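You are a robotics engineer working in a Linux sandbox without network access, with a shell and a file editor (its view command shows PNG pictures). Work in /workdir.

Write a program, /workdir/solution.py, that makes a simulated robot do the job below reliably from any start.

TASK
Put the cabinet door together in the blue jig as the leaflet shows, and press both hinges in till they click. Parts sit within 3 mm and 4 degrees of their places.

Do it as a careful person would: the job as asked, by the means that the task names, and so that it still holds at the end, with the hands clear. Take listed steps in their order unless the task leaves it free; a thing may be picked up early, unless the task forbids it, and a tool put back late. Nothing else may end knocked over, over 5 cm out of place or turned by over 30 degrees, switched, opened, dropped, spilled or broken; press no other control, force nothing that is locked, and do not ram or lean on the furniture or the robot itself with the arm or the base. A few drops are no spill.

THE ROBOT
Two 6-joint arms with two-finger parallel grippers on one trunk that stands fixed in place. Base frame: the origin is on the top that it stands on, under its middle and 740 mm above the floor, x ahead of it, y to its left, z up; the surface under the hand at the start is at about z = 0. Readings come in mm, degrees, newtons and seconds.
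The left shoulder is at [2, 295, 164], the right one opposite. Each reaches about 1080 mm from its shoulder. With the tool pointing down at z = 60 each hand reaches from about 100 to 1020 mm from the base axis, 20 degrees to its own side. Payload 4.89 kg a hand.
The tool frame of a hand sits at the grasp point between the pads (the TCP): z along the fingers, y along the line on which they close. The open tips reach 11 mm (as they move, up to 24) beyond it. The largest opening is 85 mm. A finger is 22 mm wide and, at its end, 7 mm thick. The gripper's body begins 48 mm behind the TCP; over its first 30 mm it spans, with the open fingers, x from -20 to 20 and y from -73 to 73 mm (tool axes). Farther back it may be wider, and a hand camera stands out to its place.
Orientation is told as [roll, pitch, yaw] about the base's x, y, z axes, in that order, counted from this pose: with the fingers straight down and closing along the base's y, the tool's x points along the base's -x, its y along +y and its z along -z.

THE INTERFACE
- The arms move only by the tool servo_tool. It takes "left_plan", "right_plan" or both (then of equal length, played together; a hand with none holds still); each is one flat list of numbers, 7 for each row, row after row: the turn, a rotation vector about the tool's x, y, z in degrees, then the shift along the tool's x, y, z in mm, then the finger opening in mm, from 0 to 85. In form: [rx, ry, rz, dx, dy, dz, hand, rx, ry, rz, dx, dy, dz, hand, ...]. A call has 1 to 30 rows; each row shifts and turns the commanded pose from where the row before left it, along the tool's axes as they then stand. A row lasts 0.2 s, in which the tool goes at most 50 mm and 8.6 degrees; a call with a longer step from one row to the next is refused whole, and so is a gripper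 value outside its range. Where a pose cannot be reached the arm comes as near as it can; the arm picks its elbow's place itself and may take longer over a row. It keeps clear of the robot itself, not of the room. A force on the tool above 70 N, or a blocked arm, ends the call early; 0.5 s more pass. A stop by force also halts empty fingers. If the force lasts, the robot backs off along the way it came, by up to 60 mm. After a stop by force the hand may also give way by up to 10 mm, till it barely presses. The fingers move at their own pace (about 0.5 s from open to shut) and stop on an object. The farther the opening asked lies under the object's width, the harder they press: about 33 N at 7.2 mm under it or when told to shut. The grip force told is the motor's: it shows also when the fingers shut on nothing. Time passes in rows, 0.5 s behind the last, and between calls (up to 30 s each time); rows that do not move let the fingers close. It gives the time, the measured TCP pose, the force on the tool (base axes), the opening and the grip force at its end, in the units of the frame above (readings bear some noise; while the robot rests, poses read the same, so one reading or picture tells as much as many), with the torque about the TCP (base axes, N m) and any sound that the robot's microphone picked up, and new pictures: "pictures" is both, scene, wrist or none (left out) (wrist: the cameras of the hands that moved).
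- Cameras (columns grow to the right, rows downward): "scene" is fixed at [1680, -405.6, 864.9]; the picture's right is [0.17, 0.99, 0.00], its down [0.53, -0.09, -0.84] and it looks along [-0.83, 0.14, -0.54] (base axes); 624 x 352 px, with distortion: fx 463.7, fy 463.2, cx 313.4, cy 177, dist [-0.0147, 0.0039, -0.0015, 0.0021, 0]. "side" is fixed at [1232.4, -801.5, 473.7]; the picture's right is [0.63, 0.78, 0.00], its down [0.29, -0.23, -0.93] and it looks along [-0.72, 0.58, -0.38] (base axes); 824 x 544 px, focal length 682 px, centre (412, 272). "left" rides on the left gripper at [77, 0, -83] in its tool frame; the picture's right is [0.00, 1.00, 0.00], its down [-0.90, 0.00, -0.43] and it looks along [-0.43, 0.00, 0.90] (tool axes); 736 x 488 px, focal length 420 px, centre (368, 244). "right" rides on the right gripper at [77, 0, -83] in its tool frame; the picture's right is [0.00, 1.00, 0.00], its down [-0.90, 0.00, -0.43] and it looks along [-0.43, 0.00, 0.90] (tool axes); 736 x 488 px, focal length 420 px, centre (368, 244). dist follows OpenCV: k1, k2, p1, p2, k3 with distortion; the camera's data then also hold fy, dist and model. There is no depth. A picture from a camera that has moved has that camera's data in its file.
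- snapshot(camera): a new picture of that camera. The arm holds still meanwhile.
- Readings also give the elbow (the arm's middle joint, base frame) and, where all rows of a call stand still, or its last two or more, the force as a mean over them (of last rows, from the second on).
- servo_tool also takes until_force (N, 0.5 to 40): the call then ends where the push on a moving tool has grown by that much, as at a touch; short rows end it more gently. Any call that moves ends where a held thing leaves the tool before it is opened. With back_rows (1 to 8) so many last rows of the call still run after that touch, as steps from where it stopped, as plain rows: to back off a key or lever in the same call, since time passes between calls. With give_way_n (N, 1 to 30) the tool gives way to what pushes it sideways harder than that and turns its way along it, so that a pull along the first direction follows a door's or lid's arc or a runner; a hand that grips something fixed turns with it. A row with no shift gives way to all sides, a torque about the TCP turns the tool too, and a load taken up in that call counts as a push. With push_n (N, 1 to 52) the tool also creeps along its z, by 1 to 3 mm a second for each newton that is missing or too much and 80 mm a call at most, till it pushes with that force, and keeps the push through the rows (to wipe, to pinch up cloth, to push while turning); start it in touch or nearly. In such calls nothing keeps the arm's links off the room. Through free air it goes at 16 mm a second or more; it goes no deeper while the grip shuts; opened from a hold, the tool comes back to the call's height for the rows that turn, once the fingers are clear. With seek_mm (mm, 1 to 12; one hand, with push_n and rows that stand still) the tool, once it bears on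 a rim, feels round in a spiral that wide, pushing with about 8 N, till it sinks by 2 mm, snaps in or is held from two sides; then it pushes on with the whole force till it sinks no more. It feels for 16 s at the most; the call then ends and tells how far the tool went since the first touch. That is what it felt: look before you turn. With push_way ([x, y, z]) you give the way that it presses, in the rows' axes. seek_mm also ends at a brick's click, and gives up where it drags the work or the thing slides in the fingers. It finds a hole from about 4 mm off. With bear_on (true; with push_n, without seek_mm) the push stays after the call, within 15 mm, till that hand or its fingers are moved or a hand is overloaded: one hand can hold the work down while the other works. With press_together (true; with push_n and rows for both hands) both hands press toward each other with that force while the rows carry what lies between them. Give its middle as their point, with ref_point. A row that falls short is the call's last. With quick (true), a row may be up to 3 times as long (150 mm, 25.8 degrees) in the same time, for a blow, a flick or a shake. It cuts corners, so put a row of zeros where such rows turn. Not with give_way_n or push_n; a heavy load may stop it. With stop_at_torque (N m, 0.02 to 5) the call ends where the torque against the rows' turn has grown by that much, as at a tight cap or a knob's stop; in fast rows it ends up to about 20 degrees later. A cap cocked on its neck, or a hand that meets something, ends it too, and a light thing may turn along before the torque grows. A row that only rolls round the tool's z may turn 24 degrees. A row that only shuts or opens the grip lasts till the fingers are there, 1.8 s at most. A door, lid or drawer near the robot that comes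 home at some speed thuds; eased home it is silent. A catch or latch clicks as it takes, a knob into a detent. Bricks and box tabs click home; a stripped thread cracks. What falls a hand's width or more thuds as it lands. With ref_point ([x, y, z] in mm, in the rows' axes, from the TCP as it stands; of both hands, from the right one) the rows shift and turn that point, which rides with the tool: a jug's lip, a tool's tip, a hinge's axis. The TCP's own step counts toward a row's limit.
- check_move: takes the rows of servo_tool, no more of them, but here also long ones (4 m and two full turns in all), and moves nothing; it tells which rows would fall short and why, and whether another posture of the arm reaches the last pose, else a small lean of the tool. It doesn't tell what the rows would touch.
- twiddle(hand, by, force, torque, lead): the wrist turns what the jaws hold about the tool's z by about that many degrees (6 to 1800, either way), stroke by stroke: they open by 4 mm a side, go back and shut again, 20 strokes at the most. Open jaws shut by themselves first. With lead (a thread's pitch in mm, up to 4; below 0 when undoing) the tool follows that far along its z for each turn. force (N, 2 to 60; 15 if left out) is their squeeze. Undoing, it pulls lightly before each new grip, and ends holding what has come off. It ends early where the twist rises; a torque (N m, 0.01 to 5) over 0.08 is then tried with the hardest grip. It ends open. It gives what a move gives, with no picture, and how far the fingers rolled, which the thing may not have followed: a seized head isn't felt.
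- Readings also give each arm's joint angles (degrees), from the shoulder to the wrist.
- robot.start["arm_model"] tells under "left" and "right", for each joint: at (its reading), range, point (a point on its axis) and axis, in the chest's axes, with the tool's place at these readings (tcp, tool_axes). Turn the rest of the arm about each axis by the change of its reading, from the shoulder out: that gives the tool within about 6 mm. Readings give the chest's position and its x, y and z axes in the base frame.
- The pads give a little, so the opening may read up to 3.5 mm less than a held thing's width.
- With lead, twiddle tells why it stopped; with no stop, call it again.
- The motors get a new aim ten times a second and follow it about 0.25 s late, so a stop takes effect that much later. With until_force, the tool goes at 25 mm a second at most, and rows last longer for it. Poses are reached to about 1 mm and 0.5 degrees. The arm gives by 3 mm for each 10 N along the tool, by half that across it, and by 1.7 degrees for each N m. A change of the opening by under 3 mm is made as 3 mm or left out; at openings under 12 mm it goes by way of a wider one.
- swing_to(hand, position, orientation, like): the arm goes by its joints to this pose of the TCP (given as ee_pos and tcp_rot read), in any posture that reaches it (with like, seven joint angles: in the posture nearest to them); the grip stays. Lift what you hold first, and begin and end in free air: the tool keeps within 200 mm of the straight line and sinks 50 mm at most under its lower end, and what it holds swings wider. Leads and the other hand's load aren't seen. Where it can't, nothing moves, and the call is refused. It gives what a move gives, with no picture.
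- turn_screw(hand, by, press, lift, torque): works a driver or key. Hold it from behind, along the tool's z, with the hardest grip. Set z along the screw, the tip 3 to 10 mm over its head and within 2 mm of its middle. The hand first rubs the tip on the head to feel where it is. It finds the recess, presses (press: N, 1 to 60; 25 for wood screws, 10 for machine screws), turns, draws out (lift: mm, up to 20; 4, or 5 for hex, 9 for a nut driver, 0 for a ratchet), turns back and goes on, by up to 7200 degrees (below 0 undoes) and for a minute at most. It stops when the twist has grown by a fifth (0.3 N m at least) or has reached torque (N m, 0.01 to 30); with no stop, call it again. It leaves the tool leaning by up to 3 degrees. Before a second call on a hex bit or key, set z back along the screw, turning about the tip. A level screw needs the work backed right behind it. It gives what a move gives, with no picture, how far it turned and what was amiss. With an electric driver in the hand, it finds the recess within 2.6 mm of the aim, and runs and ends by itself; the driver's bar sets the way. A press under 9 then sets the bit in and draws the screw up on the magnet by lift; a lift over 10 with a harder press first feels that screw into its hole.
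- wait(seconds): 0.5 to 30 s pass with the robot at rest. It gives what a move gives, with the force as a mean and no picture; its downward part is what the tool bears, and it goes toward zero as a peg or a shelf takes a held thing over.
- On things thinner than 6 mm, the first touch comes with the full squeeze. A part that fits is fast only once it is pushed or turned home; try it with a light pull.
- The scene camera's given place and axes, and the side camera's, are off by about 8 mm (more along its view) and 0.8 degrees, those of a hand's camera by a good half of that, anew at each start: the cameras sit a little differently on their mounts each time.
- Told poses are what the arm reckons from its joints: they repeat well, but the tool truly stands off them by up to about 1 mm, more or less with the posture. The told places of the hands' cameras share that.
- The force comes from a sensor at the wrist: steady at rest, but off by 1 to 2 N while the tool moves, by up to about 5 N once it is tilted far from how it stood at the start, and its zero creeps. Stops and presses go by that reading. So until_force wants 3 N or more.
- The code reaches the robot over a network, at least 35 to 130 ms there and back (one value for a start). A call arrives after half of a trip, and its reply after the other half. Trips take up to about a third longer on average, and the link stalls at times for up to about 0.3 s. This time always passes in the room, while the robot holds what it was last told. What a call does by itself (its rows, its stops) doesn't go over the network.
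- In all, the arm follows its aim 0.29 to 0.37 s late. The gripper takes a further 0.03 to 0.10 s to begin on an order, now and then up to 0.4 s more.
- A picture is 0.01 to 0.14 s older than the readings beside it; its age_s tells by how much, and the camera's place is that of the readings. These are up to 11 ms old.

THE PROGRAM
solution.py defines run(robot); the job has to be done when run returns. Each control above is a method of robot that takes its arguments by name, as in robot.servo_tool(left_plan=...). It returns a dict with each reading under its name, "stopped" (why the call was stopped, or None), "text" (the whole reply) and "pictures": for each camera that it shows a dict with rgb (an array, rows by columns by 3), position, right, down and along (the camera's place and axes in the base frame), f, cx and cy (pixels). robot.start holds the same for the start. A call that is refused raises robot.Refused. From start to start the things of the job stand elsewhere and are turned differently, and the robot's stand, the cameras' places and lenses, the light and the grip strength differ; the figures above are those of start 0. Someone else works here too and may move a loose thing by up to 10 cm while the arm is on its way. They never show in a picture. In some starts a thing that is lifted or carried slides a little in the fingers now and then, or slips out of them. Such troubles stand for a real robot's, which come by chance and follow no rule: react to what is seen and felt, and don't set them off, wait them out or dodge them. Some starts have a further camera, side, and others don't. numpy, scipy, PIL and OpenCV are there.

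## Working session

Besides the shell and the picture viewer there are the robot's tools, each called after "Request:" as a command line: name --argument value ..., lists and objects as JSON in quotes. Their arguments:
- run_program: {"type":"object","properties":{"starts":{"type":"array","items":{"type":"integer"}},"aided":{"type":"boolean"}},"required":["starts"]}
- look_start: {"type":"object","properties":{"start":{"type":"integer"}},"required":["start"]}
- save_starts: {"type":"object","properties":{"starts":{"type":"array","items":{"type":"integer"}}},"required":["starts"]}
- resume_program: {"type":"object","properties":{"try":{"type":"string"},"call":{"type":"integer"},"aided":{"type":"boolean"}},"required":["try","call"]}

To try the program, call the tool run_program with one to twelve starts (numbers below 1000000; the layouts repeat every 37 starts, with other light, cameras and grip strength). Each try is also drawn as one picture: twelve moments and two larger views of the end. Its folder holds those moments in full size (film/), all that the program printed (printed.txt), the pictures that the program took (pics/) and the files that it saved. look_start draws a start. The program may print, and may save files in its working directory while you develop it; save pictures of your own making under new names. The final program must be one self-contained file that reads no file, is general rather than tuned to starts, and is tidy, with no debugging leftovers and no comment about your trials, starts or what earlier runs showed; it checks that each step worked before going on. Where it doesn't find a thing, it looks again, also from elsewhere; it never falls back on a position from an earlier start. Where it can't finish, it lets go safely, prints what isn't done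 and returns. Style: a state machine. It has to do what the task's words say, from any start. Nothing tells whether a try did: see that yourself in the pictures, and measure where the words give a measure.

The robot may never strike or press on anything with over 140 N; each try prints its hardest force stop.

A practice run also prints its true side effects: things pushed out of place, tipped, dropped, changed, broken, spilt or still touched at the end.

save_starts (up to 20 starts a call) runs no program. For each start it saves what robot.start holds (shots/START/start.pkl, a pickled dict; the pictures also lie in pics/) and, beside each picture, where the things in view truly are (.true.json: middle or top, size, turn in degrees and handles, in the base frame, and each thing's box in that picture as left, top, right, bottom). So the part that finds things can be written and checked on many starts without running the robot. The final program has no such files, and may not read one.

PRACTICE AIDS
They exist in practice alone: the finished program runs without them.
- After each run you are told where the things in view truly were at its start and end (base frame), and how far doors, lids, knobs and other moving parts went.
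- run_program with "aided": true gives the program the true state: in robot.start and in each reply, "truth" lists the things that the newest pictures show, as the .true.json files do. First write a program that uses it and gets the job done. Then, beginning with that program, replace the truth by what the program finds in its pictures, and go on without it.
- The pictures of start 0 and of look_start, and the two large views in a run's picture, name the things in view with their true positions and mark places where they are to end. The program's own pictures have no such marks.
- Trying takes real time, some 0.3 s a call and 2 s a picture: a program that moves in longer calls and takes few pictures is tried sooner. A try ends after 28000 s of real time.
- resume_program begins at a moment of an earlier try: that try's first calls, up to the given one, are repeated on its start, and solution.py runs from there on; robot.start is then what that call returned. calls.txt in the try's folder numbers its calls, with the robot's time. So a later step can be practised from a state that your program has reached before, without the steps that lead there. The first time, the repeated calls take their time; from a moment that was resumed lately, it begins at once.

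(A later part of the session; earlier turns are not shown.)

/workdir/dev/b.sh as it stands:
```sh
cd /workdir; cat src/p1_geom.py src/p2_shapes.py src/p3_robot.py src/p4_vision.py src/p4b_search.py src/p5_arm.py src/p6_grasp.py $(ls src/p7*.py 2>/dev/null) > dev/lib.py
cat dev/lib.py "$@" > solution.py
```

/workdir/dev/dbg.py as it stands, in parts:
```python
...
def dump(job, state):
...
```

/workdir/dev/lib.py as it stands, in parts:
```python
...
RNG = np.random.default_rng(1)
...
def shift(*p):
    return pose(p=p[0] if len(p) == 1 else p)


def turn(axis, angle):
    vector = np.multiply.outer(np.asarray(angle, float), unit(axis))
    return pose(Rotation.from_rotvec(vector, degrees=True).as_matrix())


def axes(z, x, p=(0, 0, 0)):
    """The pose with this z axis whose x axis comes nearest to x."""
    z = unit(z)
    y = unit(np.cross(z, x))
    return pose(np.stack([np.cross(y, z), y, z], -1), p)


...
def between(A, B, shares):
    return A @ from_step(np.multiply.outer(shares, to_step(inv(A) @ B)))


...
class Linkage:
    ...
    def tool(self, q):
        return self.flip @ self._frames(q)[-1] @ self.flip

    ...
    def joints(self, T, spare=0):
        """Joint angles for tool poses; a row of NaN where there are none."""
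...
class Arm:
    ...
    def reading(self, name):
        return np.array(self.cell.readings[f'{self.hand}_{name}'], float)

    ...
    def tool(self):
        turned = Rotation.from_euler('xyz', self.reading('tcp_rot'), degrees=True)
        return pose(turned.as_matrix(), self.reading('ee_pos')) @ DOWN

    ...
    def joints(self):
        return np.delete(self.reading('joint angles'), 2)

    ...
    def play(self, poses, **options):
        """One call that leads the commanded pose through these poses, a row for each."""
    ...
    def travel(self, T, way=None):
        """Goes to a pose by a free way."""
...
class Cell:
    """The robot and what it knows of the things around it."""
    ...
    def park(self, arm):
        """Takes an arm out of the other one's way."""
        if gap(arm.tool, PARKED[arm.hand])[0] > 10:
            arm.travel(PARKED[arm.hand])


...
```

```bash
cd /workdir; ls runs/020_start0 | tr '\n' ' '; tail -30 runs/020_start0/printed.txt | cut -c1-250; nproc; free -m
```

```text
calls.txt d01_survey.jpg d01_survey.pkl d02_locate.jpg d02_locate.pkl d03_measure.jpg d03_measure.pkl d04_measure.jpg d04_measure.pkl d05_measure.jpg d05_measure.pkl d06_measure.jpg d06_measure.pkl d07_measure.jpg d07_measure.pkl d08_measure.jpg d08_measure.pkl d09_measure.jpg d09_measure.pkl d10_measure.jpg d10_measure.pkl d11_measure.jpg d11_measure.pkl d12_measure.jpg d12_measure.pkl d13_measure.jpg d13_measure.pkl d14_measure.jpg d14_measure.pkl d15_measure.jpg d15_measure.pkl d16_measure.jpg d16_measure.pkl d17_measure.jpg d17_measure.pkl d18_measure.jpg d18_measure.pkl d19_survey.jpg d19_survey.pkl d20_locate.jpg d20_locate.pkl d21_measure.jpg d21_measure.pkl d22_measure.jpg d22_measure.pkl d23_measure.jpg d23_measure.pkl d24_measure.jpg d24_measure.pkl d25_released.jpg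 d25_released.pkl d26_locate.jpg d26_locate.pkl d27_measure.jpg d27_measure.pkl d28_measure.jpg d28_measure.pkl d29_measure.jpg d29_measure.pkl d30_released.jpg d30_released.pkl d31_locate.jpg d31_locate.pkl d32_measure.jpg d32_measure.pkl d33_measure.jpg d33_measure.pkl d34_measure.jpg d34_measure.pkl d35_released.jpg d35_released.pkl d36_locate.jpg d36_locate.pkl d37_survey.jpg d37_survey.pkl d38_locate.jpg d38_locate.pkl d39_survey.jpg d39_survey.pkl d40_locate.jpg d40_locate.pkl film film.png pics printed.txt s018_choose.pkl s018_locate.pkl s022_plan.pkl s022_take.pkl s030_carry.pkl s031_line_up.pkl s073_insert.pkl s096_line_up.pkl s139_insert.pkl s162_line_up.pkl s198_line_up.pkl s240_insert.pkl s256_line_up.pkl s289_recover.pkl s291_carry.pkl s291_set_aside.pkl s293_lay_down.pkl s296_choose.pkl s296_survey.pkl s320_choose.pkl s320_locate.pkl s326_plan.pkl s326_take.pkl s334_carry.pkl s335_line_up.pkl s379_insert.pkl s397_release.pkl s402_choose.pkl s402_locate.pkl s407_plan.pkl s407_take.pkl s415_carry.pkl s417_line_up.pkl s441_insert.pkl s453_release.pkl s459_locate.pkl s463_plan.pkl s463_take.pkl s470_carry.pkl s472_line_up.pkl s497_insert.pkl s509_release.pkl s515_choose.pkl s515_locate.pkl s520_plan.pkl s520_recover.pkl s520_survey.pkl s546_choose.pkl s546_locate.pkl s550_plan.pkl s550_recover.pkl s550_survey.pkl s575_choose.pkl s575_locate.pkl s580_plan.pkl solution.py    hinge [ 234.  -109.9   26.8] x [0.   1.   0.01] up [ 0.01 -0.    1.  ] sup 0.85 1547 cover 0
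   hinge [ 381.3 -132.    32. ] x [-0.62 -0.61 -0.49] up [-0.49 -0.35  0.8 ] sup 0.84 1105 cover 0
STATE choose 1157.10 546
choose rail [0.] [121.6  40.  134. ]
STATE locate 1157.10 546
   rail [-231.1   58.3   21.9] x [-0.8 -0.6  0. ] up [ 0.  1. -0.] sup 0.88 655 cover 1.00
STATE plan 1184.80 550
plan: no grip is found for the rail
STATE recover 1184.80 550
STATE survey 1184.80 550
kit [ 495.87 -221.88    0.09   -0.12   -0.09  134.93] 0.85 [array([-4.53,  2.8 , -5.06,  0.22, -0.44,  0.09]), array([-4.27, -0.41, -0.42,  0.26, -0.38,  0.17])]
there rail 0.80 1320.18 1.00 [ 0.01  0.01 -0.05  0.04  0.08 -0.03]
   panel [293.9  39.8  74.8] x [-1.    0.   -0.01] up [-0.01 -0.01  1.  ] sup 0.93 985 cover 0
   plain stile [ 0.5 40.8 52.6] x [ 1.  0. -0.] up [-0.    0.02  1.  ] sup 0.97 1711 cover 0
   bored stile [  -1.3 -124.8   40.1] x [ 1.  0. -0.] up [-0.  0.  1.] sup 0.95 814 cover 0
   rail [-121.5   40.   134.4] x [-1.   -0.   -0.01] up [-0.01  0.    1.  ] sup 0.83 1326 cover 0
   rail [-229.9   58.9   22.7] x [-0.8  -0.6  -0.01] up [-0.01  1.    0.  ] sup 0.87 1243 cover 0
   hinge [ 234.  -109.8   26.8] x [0.   1.   0.01] up [0.01 0.   1.  ] sup 0.86 1563 cover 0
   hinge [ 381.3 -131.9   32.2] x [-0.62 -0.61 -0.5 ] up [-0.5  -0.35  0.8 ] sup 0.85 1236 cover 0
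STATE choose 1237.60 575
choose rail [0.] [121.6  40.  134. ]
STATE locate 1237.60 575
   rail [-230.8   58.7   21.6] x [-0.8  -0.6  -0.01] up [-0.01  1.    0.  ] sup 0.80 693 cover 1.00
STATE plan 1263.70 580
plan: no grip is found for the rail
Not done: a rail is not in its place.
Not done: a panel is not in its place.
Not done: a bored stile is not in its place.
Not done: a hinge is not in its place.
Not done: a hinge is not in its place.
2
               total        used        free      shared  buff/cache   available
Mem:            3984         346        3447          13         415        3638
Swap:              0           0           0
```

View /workdir/runs/020_start0/d12_measure.jpg

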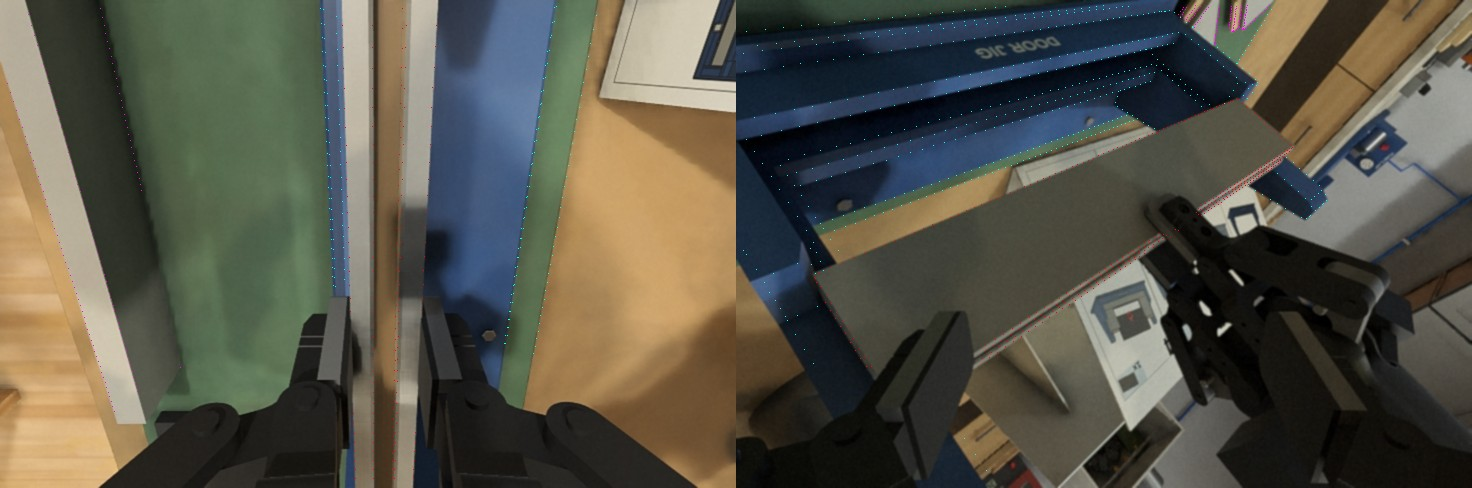

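View /workdir/runs/020_start0/d11_measure.jpg

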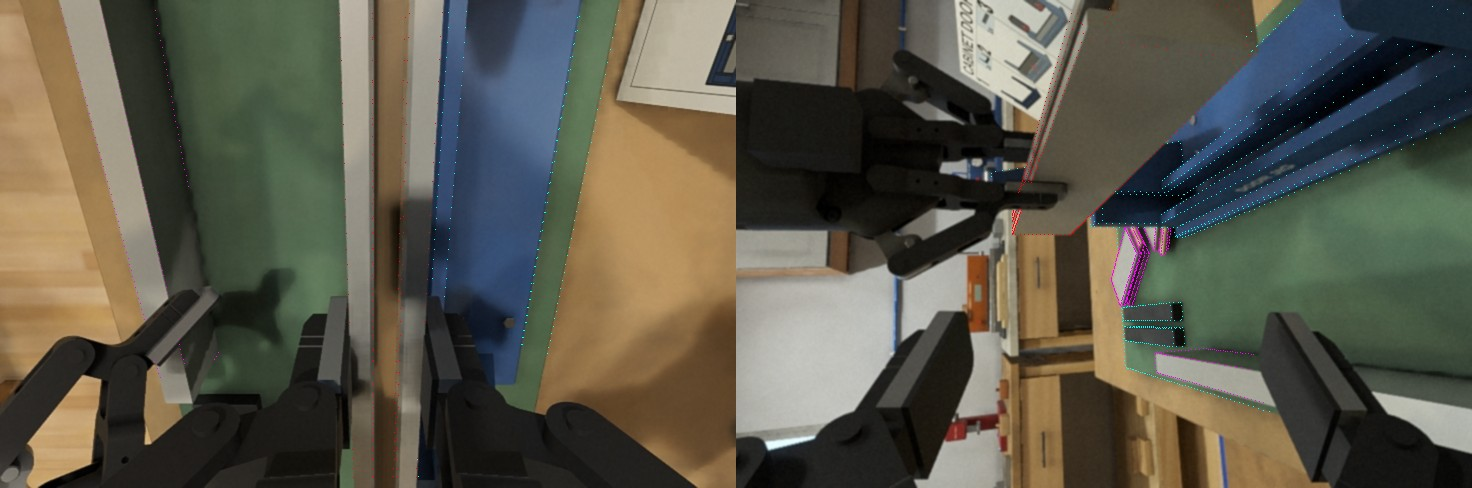

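```bash
cd /workdir; awk '/STATE line_up 643/,/STATE recover 998/' runs/020_start2/printed.txt | awk '/STATE insert/,/seated/' | cut -c1-130; echo; awk '/STATE line_up 1435/,/STATE locate/' runs/020_start2/printed.txt | cut -c1-130 | grep -v "^lead.* -[0-9]*\.[0-9]* 1[34][0-9]\." | head -70
```

```text
STATE insert 686.10 328
lead [ -0.33  -0.2  122.74  -0.37   0.21   0.3 ] [-0.   -0.14  0.2 ] [ 0.01  0.01 -0.01]
lead [ -0.4   -0.13 119.54  -0.37   0.21   0.3 ] [-0.14  0.28  0.2 ] [-0.03  0.   -0.  ]
lead [ -0.55  -0.13 116.74  -0.37   0.21   0.3 ] [0.14 0.14 0.4 ] [-0.01  0.03  0.02]
lead [ -0.47  -0.38 115.95  -0.47   0.21   0.29] [0.35 0.21 6.8 ] [ 0.01 -0.05  0.01]
lead [ -0.62  -0.99 115.95  -0.57   0.21   0.28] [ 0.85  0.56 13.7 ] [ 0.01 -0.13  0.01]
lead [ -0.48  -0.95 115.95  -0.47   0.21   0.29] [-1.13  0.56 11.  ] [-0.   -0.14  0.03]
lead [ -0.83  -0.64 115.95  -0.57   0.21   0.28] [ 1.48  0.34 13.6 ] [-0.01 -0.1   0.01]
lead [ -0.47  -0.71 115.95  -0.57   0.21   0.28] [-0.57  0.13 13.5 ] [ 0.03 -0.11  0.03]
measured [-0.13 -0.25 -0.1   0.02 -0.09 -0.12] sup 0.96 141 kit 0.79
seated [ -0.3   -0.4  115.85  -0.55   0.12   0.16]
STATE insert 756.00 369
lead [ -0.01  -0.13 122.38  -0.23  -0.43  -0.02] [0.49 0.07 0.6 ] [-0.01  0.08  0.  ]
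lead [ -0.    -0.55 118.98  -0.23  -0.43  -0.02] [ 0.49 -0.07  0.4 ] [0.02 0.06 0.  ]
lead [  0.56  -0.55 116.28  -0.23  -0.43  -0.02] [ 0.14 -0.    0.3 ] [ 0.01  0.01 -0.01]
lead [  0.11  -0.62 114.16  -0.23  -0.83  -0.02] [-0.64  0.21  3.7 ] [-0.01 -0.21 -0.02]
lead [  0.2   -0.62 114.36  -0.23  -0.73  -0.02] [ 0.28 -0.14  1.7 ] [ 0.04 -0.15 -0.02]
lead [ -0.6   -0.62 112.66  -0.23  -0.83  -0.02] [-1.91 -0.21  4.3 ] [ 0.02 -0.18 -0.  ]
lead [ -1.    -0.83 109.76  -0.23  -0.73  -0.02] [-3.11  0.14  5.6 ] [ 0.01 -0.23 -0.  ]
lead [ -1.54  -0.66 108.67  -0.33  -0.63  -0.04] [-4.17  0.35  6.2 ] [-0.04 -0.16 -0.03]
lead [-1.41 -0.25 86.58 -0.23 -0.43 -0.02] [-0.    0.28  0.6 ] [0.   0.04 0.01]
lead [-1.41 -0.19 66.58 -0.13 -0.43 -0.01] [-0.35  0.64  0.6 ] [-0.04  0.02  0.  ]
lead [-3.1  -0.6  48.19 -0.13 -0.13 -0.01] [-6.08  0.71  4.7 ] [0.09 0.19 0.04]
lead [-5.31 -0.5  29.62 -0.23  0.37  0.08] [-9.76  0.57  4.3 ] [0.06 0.4  0.04]
lead [-5.31 -0.45 29.12 -0.13  0.37  0.09] [-7.5   0.71  2.1 ] [0.05 0.4  0.03]
measured [ 1.01  0.04 -0.03  0.61 -8.34  0.11] sup 0.89 116 kit 0.74
seated [-4.29 -0.27 29.09  0.54 -7.97  0.12]
STATE insert 847.20 414
lead [  0.94  -1.05 123.73  -0.05  -0.4    0.12] [-1.2   0.21  4.1 ] [-0.01 -0.25  0.02]
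lead [  1.04  -1.   123.94   0.05  -0.3    0.12] [-0.07  0.07  1.6 ] [-0.   -0.18  0.01]
lead [  0.8   -1.05 122.43  -0.05  -0.4    0.12] [-1.77 -0.07  4.2 ] [ 0.04 -0.24  0.02]
lead [  0.62  -0.9  120.44  -0.05  -0.3    0.12] [-2.26 -0.    4.5 ] [-0.01 -0.23 -0.  ]
lead [  0.53  -0.86 120.56   0.05  -0.1    0.12] [-0.85 -0.28  1.5 ] [ 0.04 -0.08  0.01]
lead [ -0.05  -0.9  118.63  -0.05  -0.4    0.12] [-1.91  0.35  4.5 ] [-0.02 -0.21  0.02]
measured [ 0.42 -0.25 -0.35  0.32 -3.67 -0.05] sup 0.89 172 kit 0.83
seated [  0.31  -0.48 118.28   0.31  -4.07   0.11]
STATE insert 916.90 454
lead [  1.15  -1.69 123.55  -0.33  -0.41   0.31] [-0.57  0.42  3.8 ] [-0.03 -0.18 -0.  ]
lead [  0.52  -1.94 121.75  -0.43  -0.41   0.31] [-2.05  0.49  5.  ] [-0.04 -0.26  0.02]
lead [  0.7   -1.94 121.53  -0.43  -0.51   0.31] [-1.41  0.56  4.8 ] [-0.03 -0.3   0.02]
lead [  0.63  -2.16 120.73  -0.43  -0.51   0.31] [-1.27  0.42  5.  ] [ 0.01 -0.3   0.02]
lead [  0.24  -0.95 120.85  -0.43  -0.41   0.31] [0.21 0.07 2.1 ] [-0.03 -0.23 -0.  ]
measured [-0.1  -0.08  0.08  0.03 -1.76 -0.09] sup 0.88 198 kit 0.81
seated [ -0.19  -1.11 120.92  -0.38  -2.17   0.18]
STATE insert 980.20 491
lead [ -0.37   0.32 124.04   0.11  -0.26   0.3 ] [-0.85 -0.    3.2 ] [-0.04 -0.37 -0.02]
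lead [ -0.24   0.39 124.37   0.11  -0.06   0.3 ] [-0.28 -0.14  1.8 ] [-0.01 -0.28 -0.01]
lead [ -0.48   0.25 123.56   0.11  -0.16   0.3 ] [-1.41 -0.    3.7 ] [-0.   -0.34 -0.02]
lead [ -0.38   0.24 123.67   0.11  -0.06   0.4 ] [-0.14 -0.28  1.5 ] [ 0.02 -0.23 -0.02]
measured [ 0.03  0.13 -0.    0.14 -0.58 -0.13] sup 0.98 150 kit 0.81
seated [ -0.39   0.32 123.67   0.26  -0.64   0.27]

STATE line_up 1435.20 710
measured [-0.57  0.37 -0.01  0.12 -0.29  0.49] sup 0.89 208 kit 0.80
gate 0 [  0.09 -22.02 149.85  -0.02   0.39  -0.21]
lead [  0.    -1.8  131.02  -0.02   0.39  -0.21] [-0.21 -0.21 -0.2 ] [ 0.04 -0.04  0.03]
lead [  0.     0.18 129.43  -0.02   0.39  -0.21] [-0.07 -0.07 -0.  ] [ 0.01 -0.02  0.03]
measured [-0.6  -0.55 -0.12  0.03 -0.12 -0.2 ] sup 0.85 317 kit 0.78
gate 1 [  0.67  -0.46 129.22  -0.3    0.07  -0.01]
STATE insert 1479.80 734
lead [ -0.6    0.18 122.71   0.31  -0.13  -0.01] [-0.57  0.14  0.  ] [-0.04 -0.08 -0.  ]
lead [ -0.6    0.19 119.61   0.31  -0.13  -0.01] [-0.07 -0.21 -0.2 ] [ 0.01 -0.01  0.01]
lead [ -0.53   0.13 116.81   0.31  -0.13  -0.01] [-0.07 -0.07 -0.5 ] [-0.01 -0.    0.01]
lead [ -0.53   0.14 113.31   0.31  -0.13  -0.01] [ 0.07  0.07 -0.5 ] [-0.05 -0.01  0.02]
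lead [ -0.75   0.07 111.01   0.31  -0.13  -0.01] [-0.   -0.42 -0.3 ] [ 0.   -0.01  0.01]
lead [ -0.5    0.3  107.41   0.31  -0.23  -0.01] [-0.28 -0.14 -0.3 ] [-0.02 -0.05 -0.  ]
lead [-0.55 -0.06 88.01  0.31 -0.13 -0.01] [-0.    0.42 -0.2 ] [-0.08 -0.    0.01]
lead [-0.5  -0.48 67.21  0.31 -0.13 -0.01] [-0.28  0.56  0.2 ] [-0.1  -0.06  0.02]
lead [-0.59 -0.48 46.91  0.31 -0.13 -0.01] [-0.42  0.28 -0.5 ] [-0.06 -0.07  0.02]
lead [-0.54 -0.2  26.21  0.31 -0.13 -0.01] [-0.21  0.21 -0.4 ] [-0.05 -0.04  0.01]
lead [-0.41 -0.15 12.41  0.31 -0.13 -0.01] [-0.57 -0.28 -0.3 ] [ 0.05 -0.09 -0.01]
lead [-0.55 -0.29 10.01  0.31 -0.13 -0.01] [-0.21 -0.07 -0.5 ] [ 0.02 -0.05 -0.  ]
lead [-0.48 -0.35  6.61  0.31 -0.13  0.09] [-0.07  0.21 -0.5 ] [-0.04 -0.01  0.02]
lead [-0.41 -0.26  3.11  0.31 -0.13 -0.01] [ 0.21  0.21 -0.1 ] [-0.04  0.03  0.  ]
lead [-0.63 -0.04  0.71  0.31 -0.13 -0.01] [-0.28  0.14 -0.2 ] [-0.04 -0.02  0.02]
lead [-0.64  0.03  0.01  0.3   0.07  0.09] [0.36 0.2  3.4 ] [0.01 0.08 0.02]
measured [ 0.51 -0.12 -0.23  0.06 -0.19 -0.14] sup 0.80 62 kit 0.75
seated [ 0.19  0.33 -0.22  0.36 -0.11  0.04]
STATE release 1522.80 759
released [ 0.09  0.39 -0.2   0.48 -0.03 -0.09] 0.78
STATE choose 1538.70 766
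choose bored stile [0.] [  0.   40.  215.5]
STATE locate 1538.70 766
```

```bash
cd /workdir; cat > dev/x2.py <<'E'

def run(robot):
    cell = Cell(robot); cell.kit.pose = shift(499, -152, 0) @ turn(Z, 135)
    cell.park(cell.arms['left'])
    a = cell.arms['right']
    T = cell.kit.pose @ axes(-Z, -X, (0, 40, 330))
    a.travel(T)
    log = []
    def go(P, rows=1, rest=3):
        a.play(between(a.aim, P, np.minimum(np.arange(1, rows + rest + 1) / rows, 1)))
        log.append((a.aim, a.tool, a.joints, a.force, a.reading('ft_torque'), rest, cell.readings['time_s']))
    print(cell.readings['right_ee_pos'], cell.readings['right_tcp_rot'], cell.readings['right_joint angles'], cell.readings['right_ft_force'], cell.readings['right_ft_torque'])
    q0 = a.linkage.joints(T)[0]
    size = np.array([.03, .03, .03, .15, .15, .15])
    for k in [1, 2, 3, 4, 5, 6, 5, 4, 3, 2, 1, 0, -1, -2, -3, -4, -3, -2, -1, 0, 1, 2, 3]:
        go(a.linkage.tool(q0 + k * size)[0])
    for i in range(24):
        go(a.linkage.tool(q0 + RNG.normal(size=6) * size * 3)[0], 1, [0, 1, 3][i % 3])
    pickle.dump((log, a.linkage.base), open('hyst.pkl', 'wb'))
E
sh dev/b.sh dev/dbg.py dev/x2.py; (sleep 45; top -b -n 3 -d 20 | grep -A8 PID > /tmp/top.txt) > /dev/null 2>&1 &
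```

```text
(no output)
```

Request:
run_program --starts '[1,2]'

```text
start 1: the program ran to its end; ended at 74 s after 49 calls; force stops 0; side effects: none; picture: runs/021_start1/film.png
truly, at the start (base frame, mm): plain stile middle [575.0, -146.0, 41.0], turned 135.0 degrees; tenoned rail middle [781.0, -418.0, 22.0], turned 23.0 degrees; tenoned rail middle [670.0, -366.0, 22.0], turned 139.0 degrees; door panel middle [297.0, -7.0, 74.0], turned 135.0 degrees; bored stile middle [622.0, -99.0, 41.0], turned -45.0 degrees; press-in hinge middle [404.0, 7.0, 29.0], turned 120.0 degrees; press-in hinge middle [421.0, 148.0, 22.0], turned -53.0 degrees; door leaflet middle [514.0, -565.0, 133.0], turned 129.0 degrees; door jig middle [484.0, -237.0, 119.0], turned 135.0 degrees; door kit board middle [534.0, -187.0, 17.0], turned 135.0 degrees
truly, at the end (base frame, mm): plain stile middle [575.0, -146.0, 41.0], turned 135.0 degrees; tenoned rail middle [781.0, -418.0, 22.0], turned 23.0 degrees; tenoned rail middle [670.0, -366.0, 22.0], turned 139.0 degrees; door panel middle [297.0, -7.0, 74.0], turned 135.0 degrees; bored stile middle [622.0, -99.0, 41.0], turned -45.0 degrees; press-in hinge middle [404.0, 7.0, 29.0], turned 120.0 degrees; press-in hinge middle [421.0, 148.0, 22.0], turned -53.0 degrees; door jig middle [484.0, -237.0, 119.0], turned 135.0 degrees; door kit board middle [534.0, -187.0, 17.0], turned 135.0 degrees
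[471.0, -180.7, 329.3] [-0.1, 0.3, 134.9] [14.0, -4.8, 0.0, 97.2, 92.6, 90.2, -120.9] [0.4, -0.2, 0.0] [0.04, 0.02, 0.0]

start 2: the program ran to its end; ended at 72 s after 49 calls; force stops 0; side effects: none; picture: runs/021_start2/film.png
truly, at the start (base frame, mm): plain stile middle [504.0, -146.0, 41.0], turned 135.0 degrees; tenoned rail middle [731.0, -306.0, 36.0], turned -5.0 degrees; tenoned rail middle [821.0, -326.0, 22.0], turned 29.0 degrees; door panel middle [226.0, -7.0, 74.0], turned 135.0 degrees; bored stile middle [551.0, -99.0, 41.0], turned -45.0 degrees; press-in hinge middle [358.0, 40.0, 29.0], turned -45.0 degrees; press-in hinge middle [235.0, 197.0, 17.0], turned -128.0 degrees; door jig middle [414.0, -237.0, 119.0], turned 135.0 degrees; door leaflet middle [515.0, -642.0, 133.0], turned 131.0 degrees; door kit board middle [463.0, -187.0, 17.0], turned 135.0 degrees
truly, at the end (base frame, mm): plain stile middle [504.0, -146.0, 41.0], turned 135.0 degrees; tenoned rail middle [731.0, -306.0, 36.0], turned -5.0 degrees; tenoned rail middle [821.0, -326.0, 22.0], turned 29.0 degrees; door panel middle [226.0, -7.0, 74.0], turned 135.0 degrees; bored stile middle [551.0, -99.0, 41.0], turned -45.0 degrees; press-in hinge middle [358.0, 40.0, 29.0], turned -45.0 degrees; press-in hinge middle [235.0, 197.0, 17.0], turned -128.0 degrees; door jig middle [414.0, -237.0, 119.0], turned 135.0 degrees; door kit board middle [463.0, -187.0, 17.0], turned 135.0 degrees
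[470.3, -180.7, 330.3] [-0.1, 0.0, 134.9] [13.9, -4.9, 0.0, 97.1, 92.3, 90.0, -121.1] [0.0, -0.3, -0.2] [0.07, -0.01, -0.02]
```

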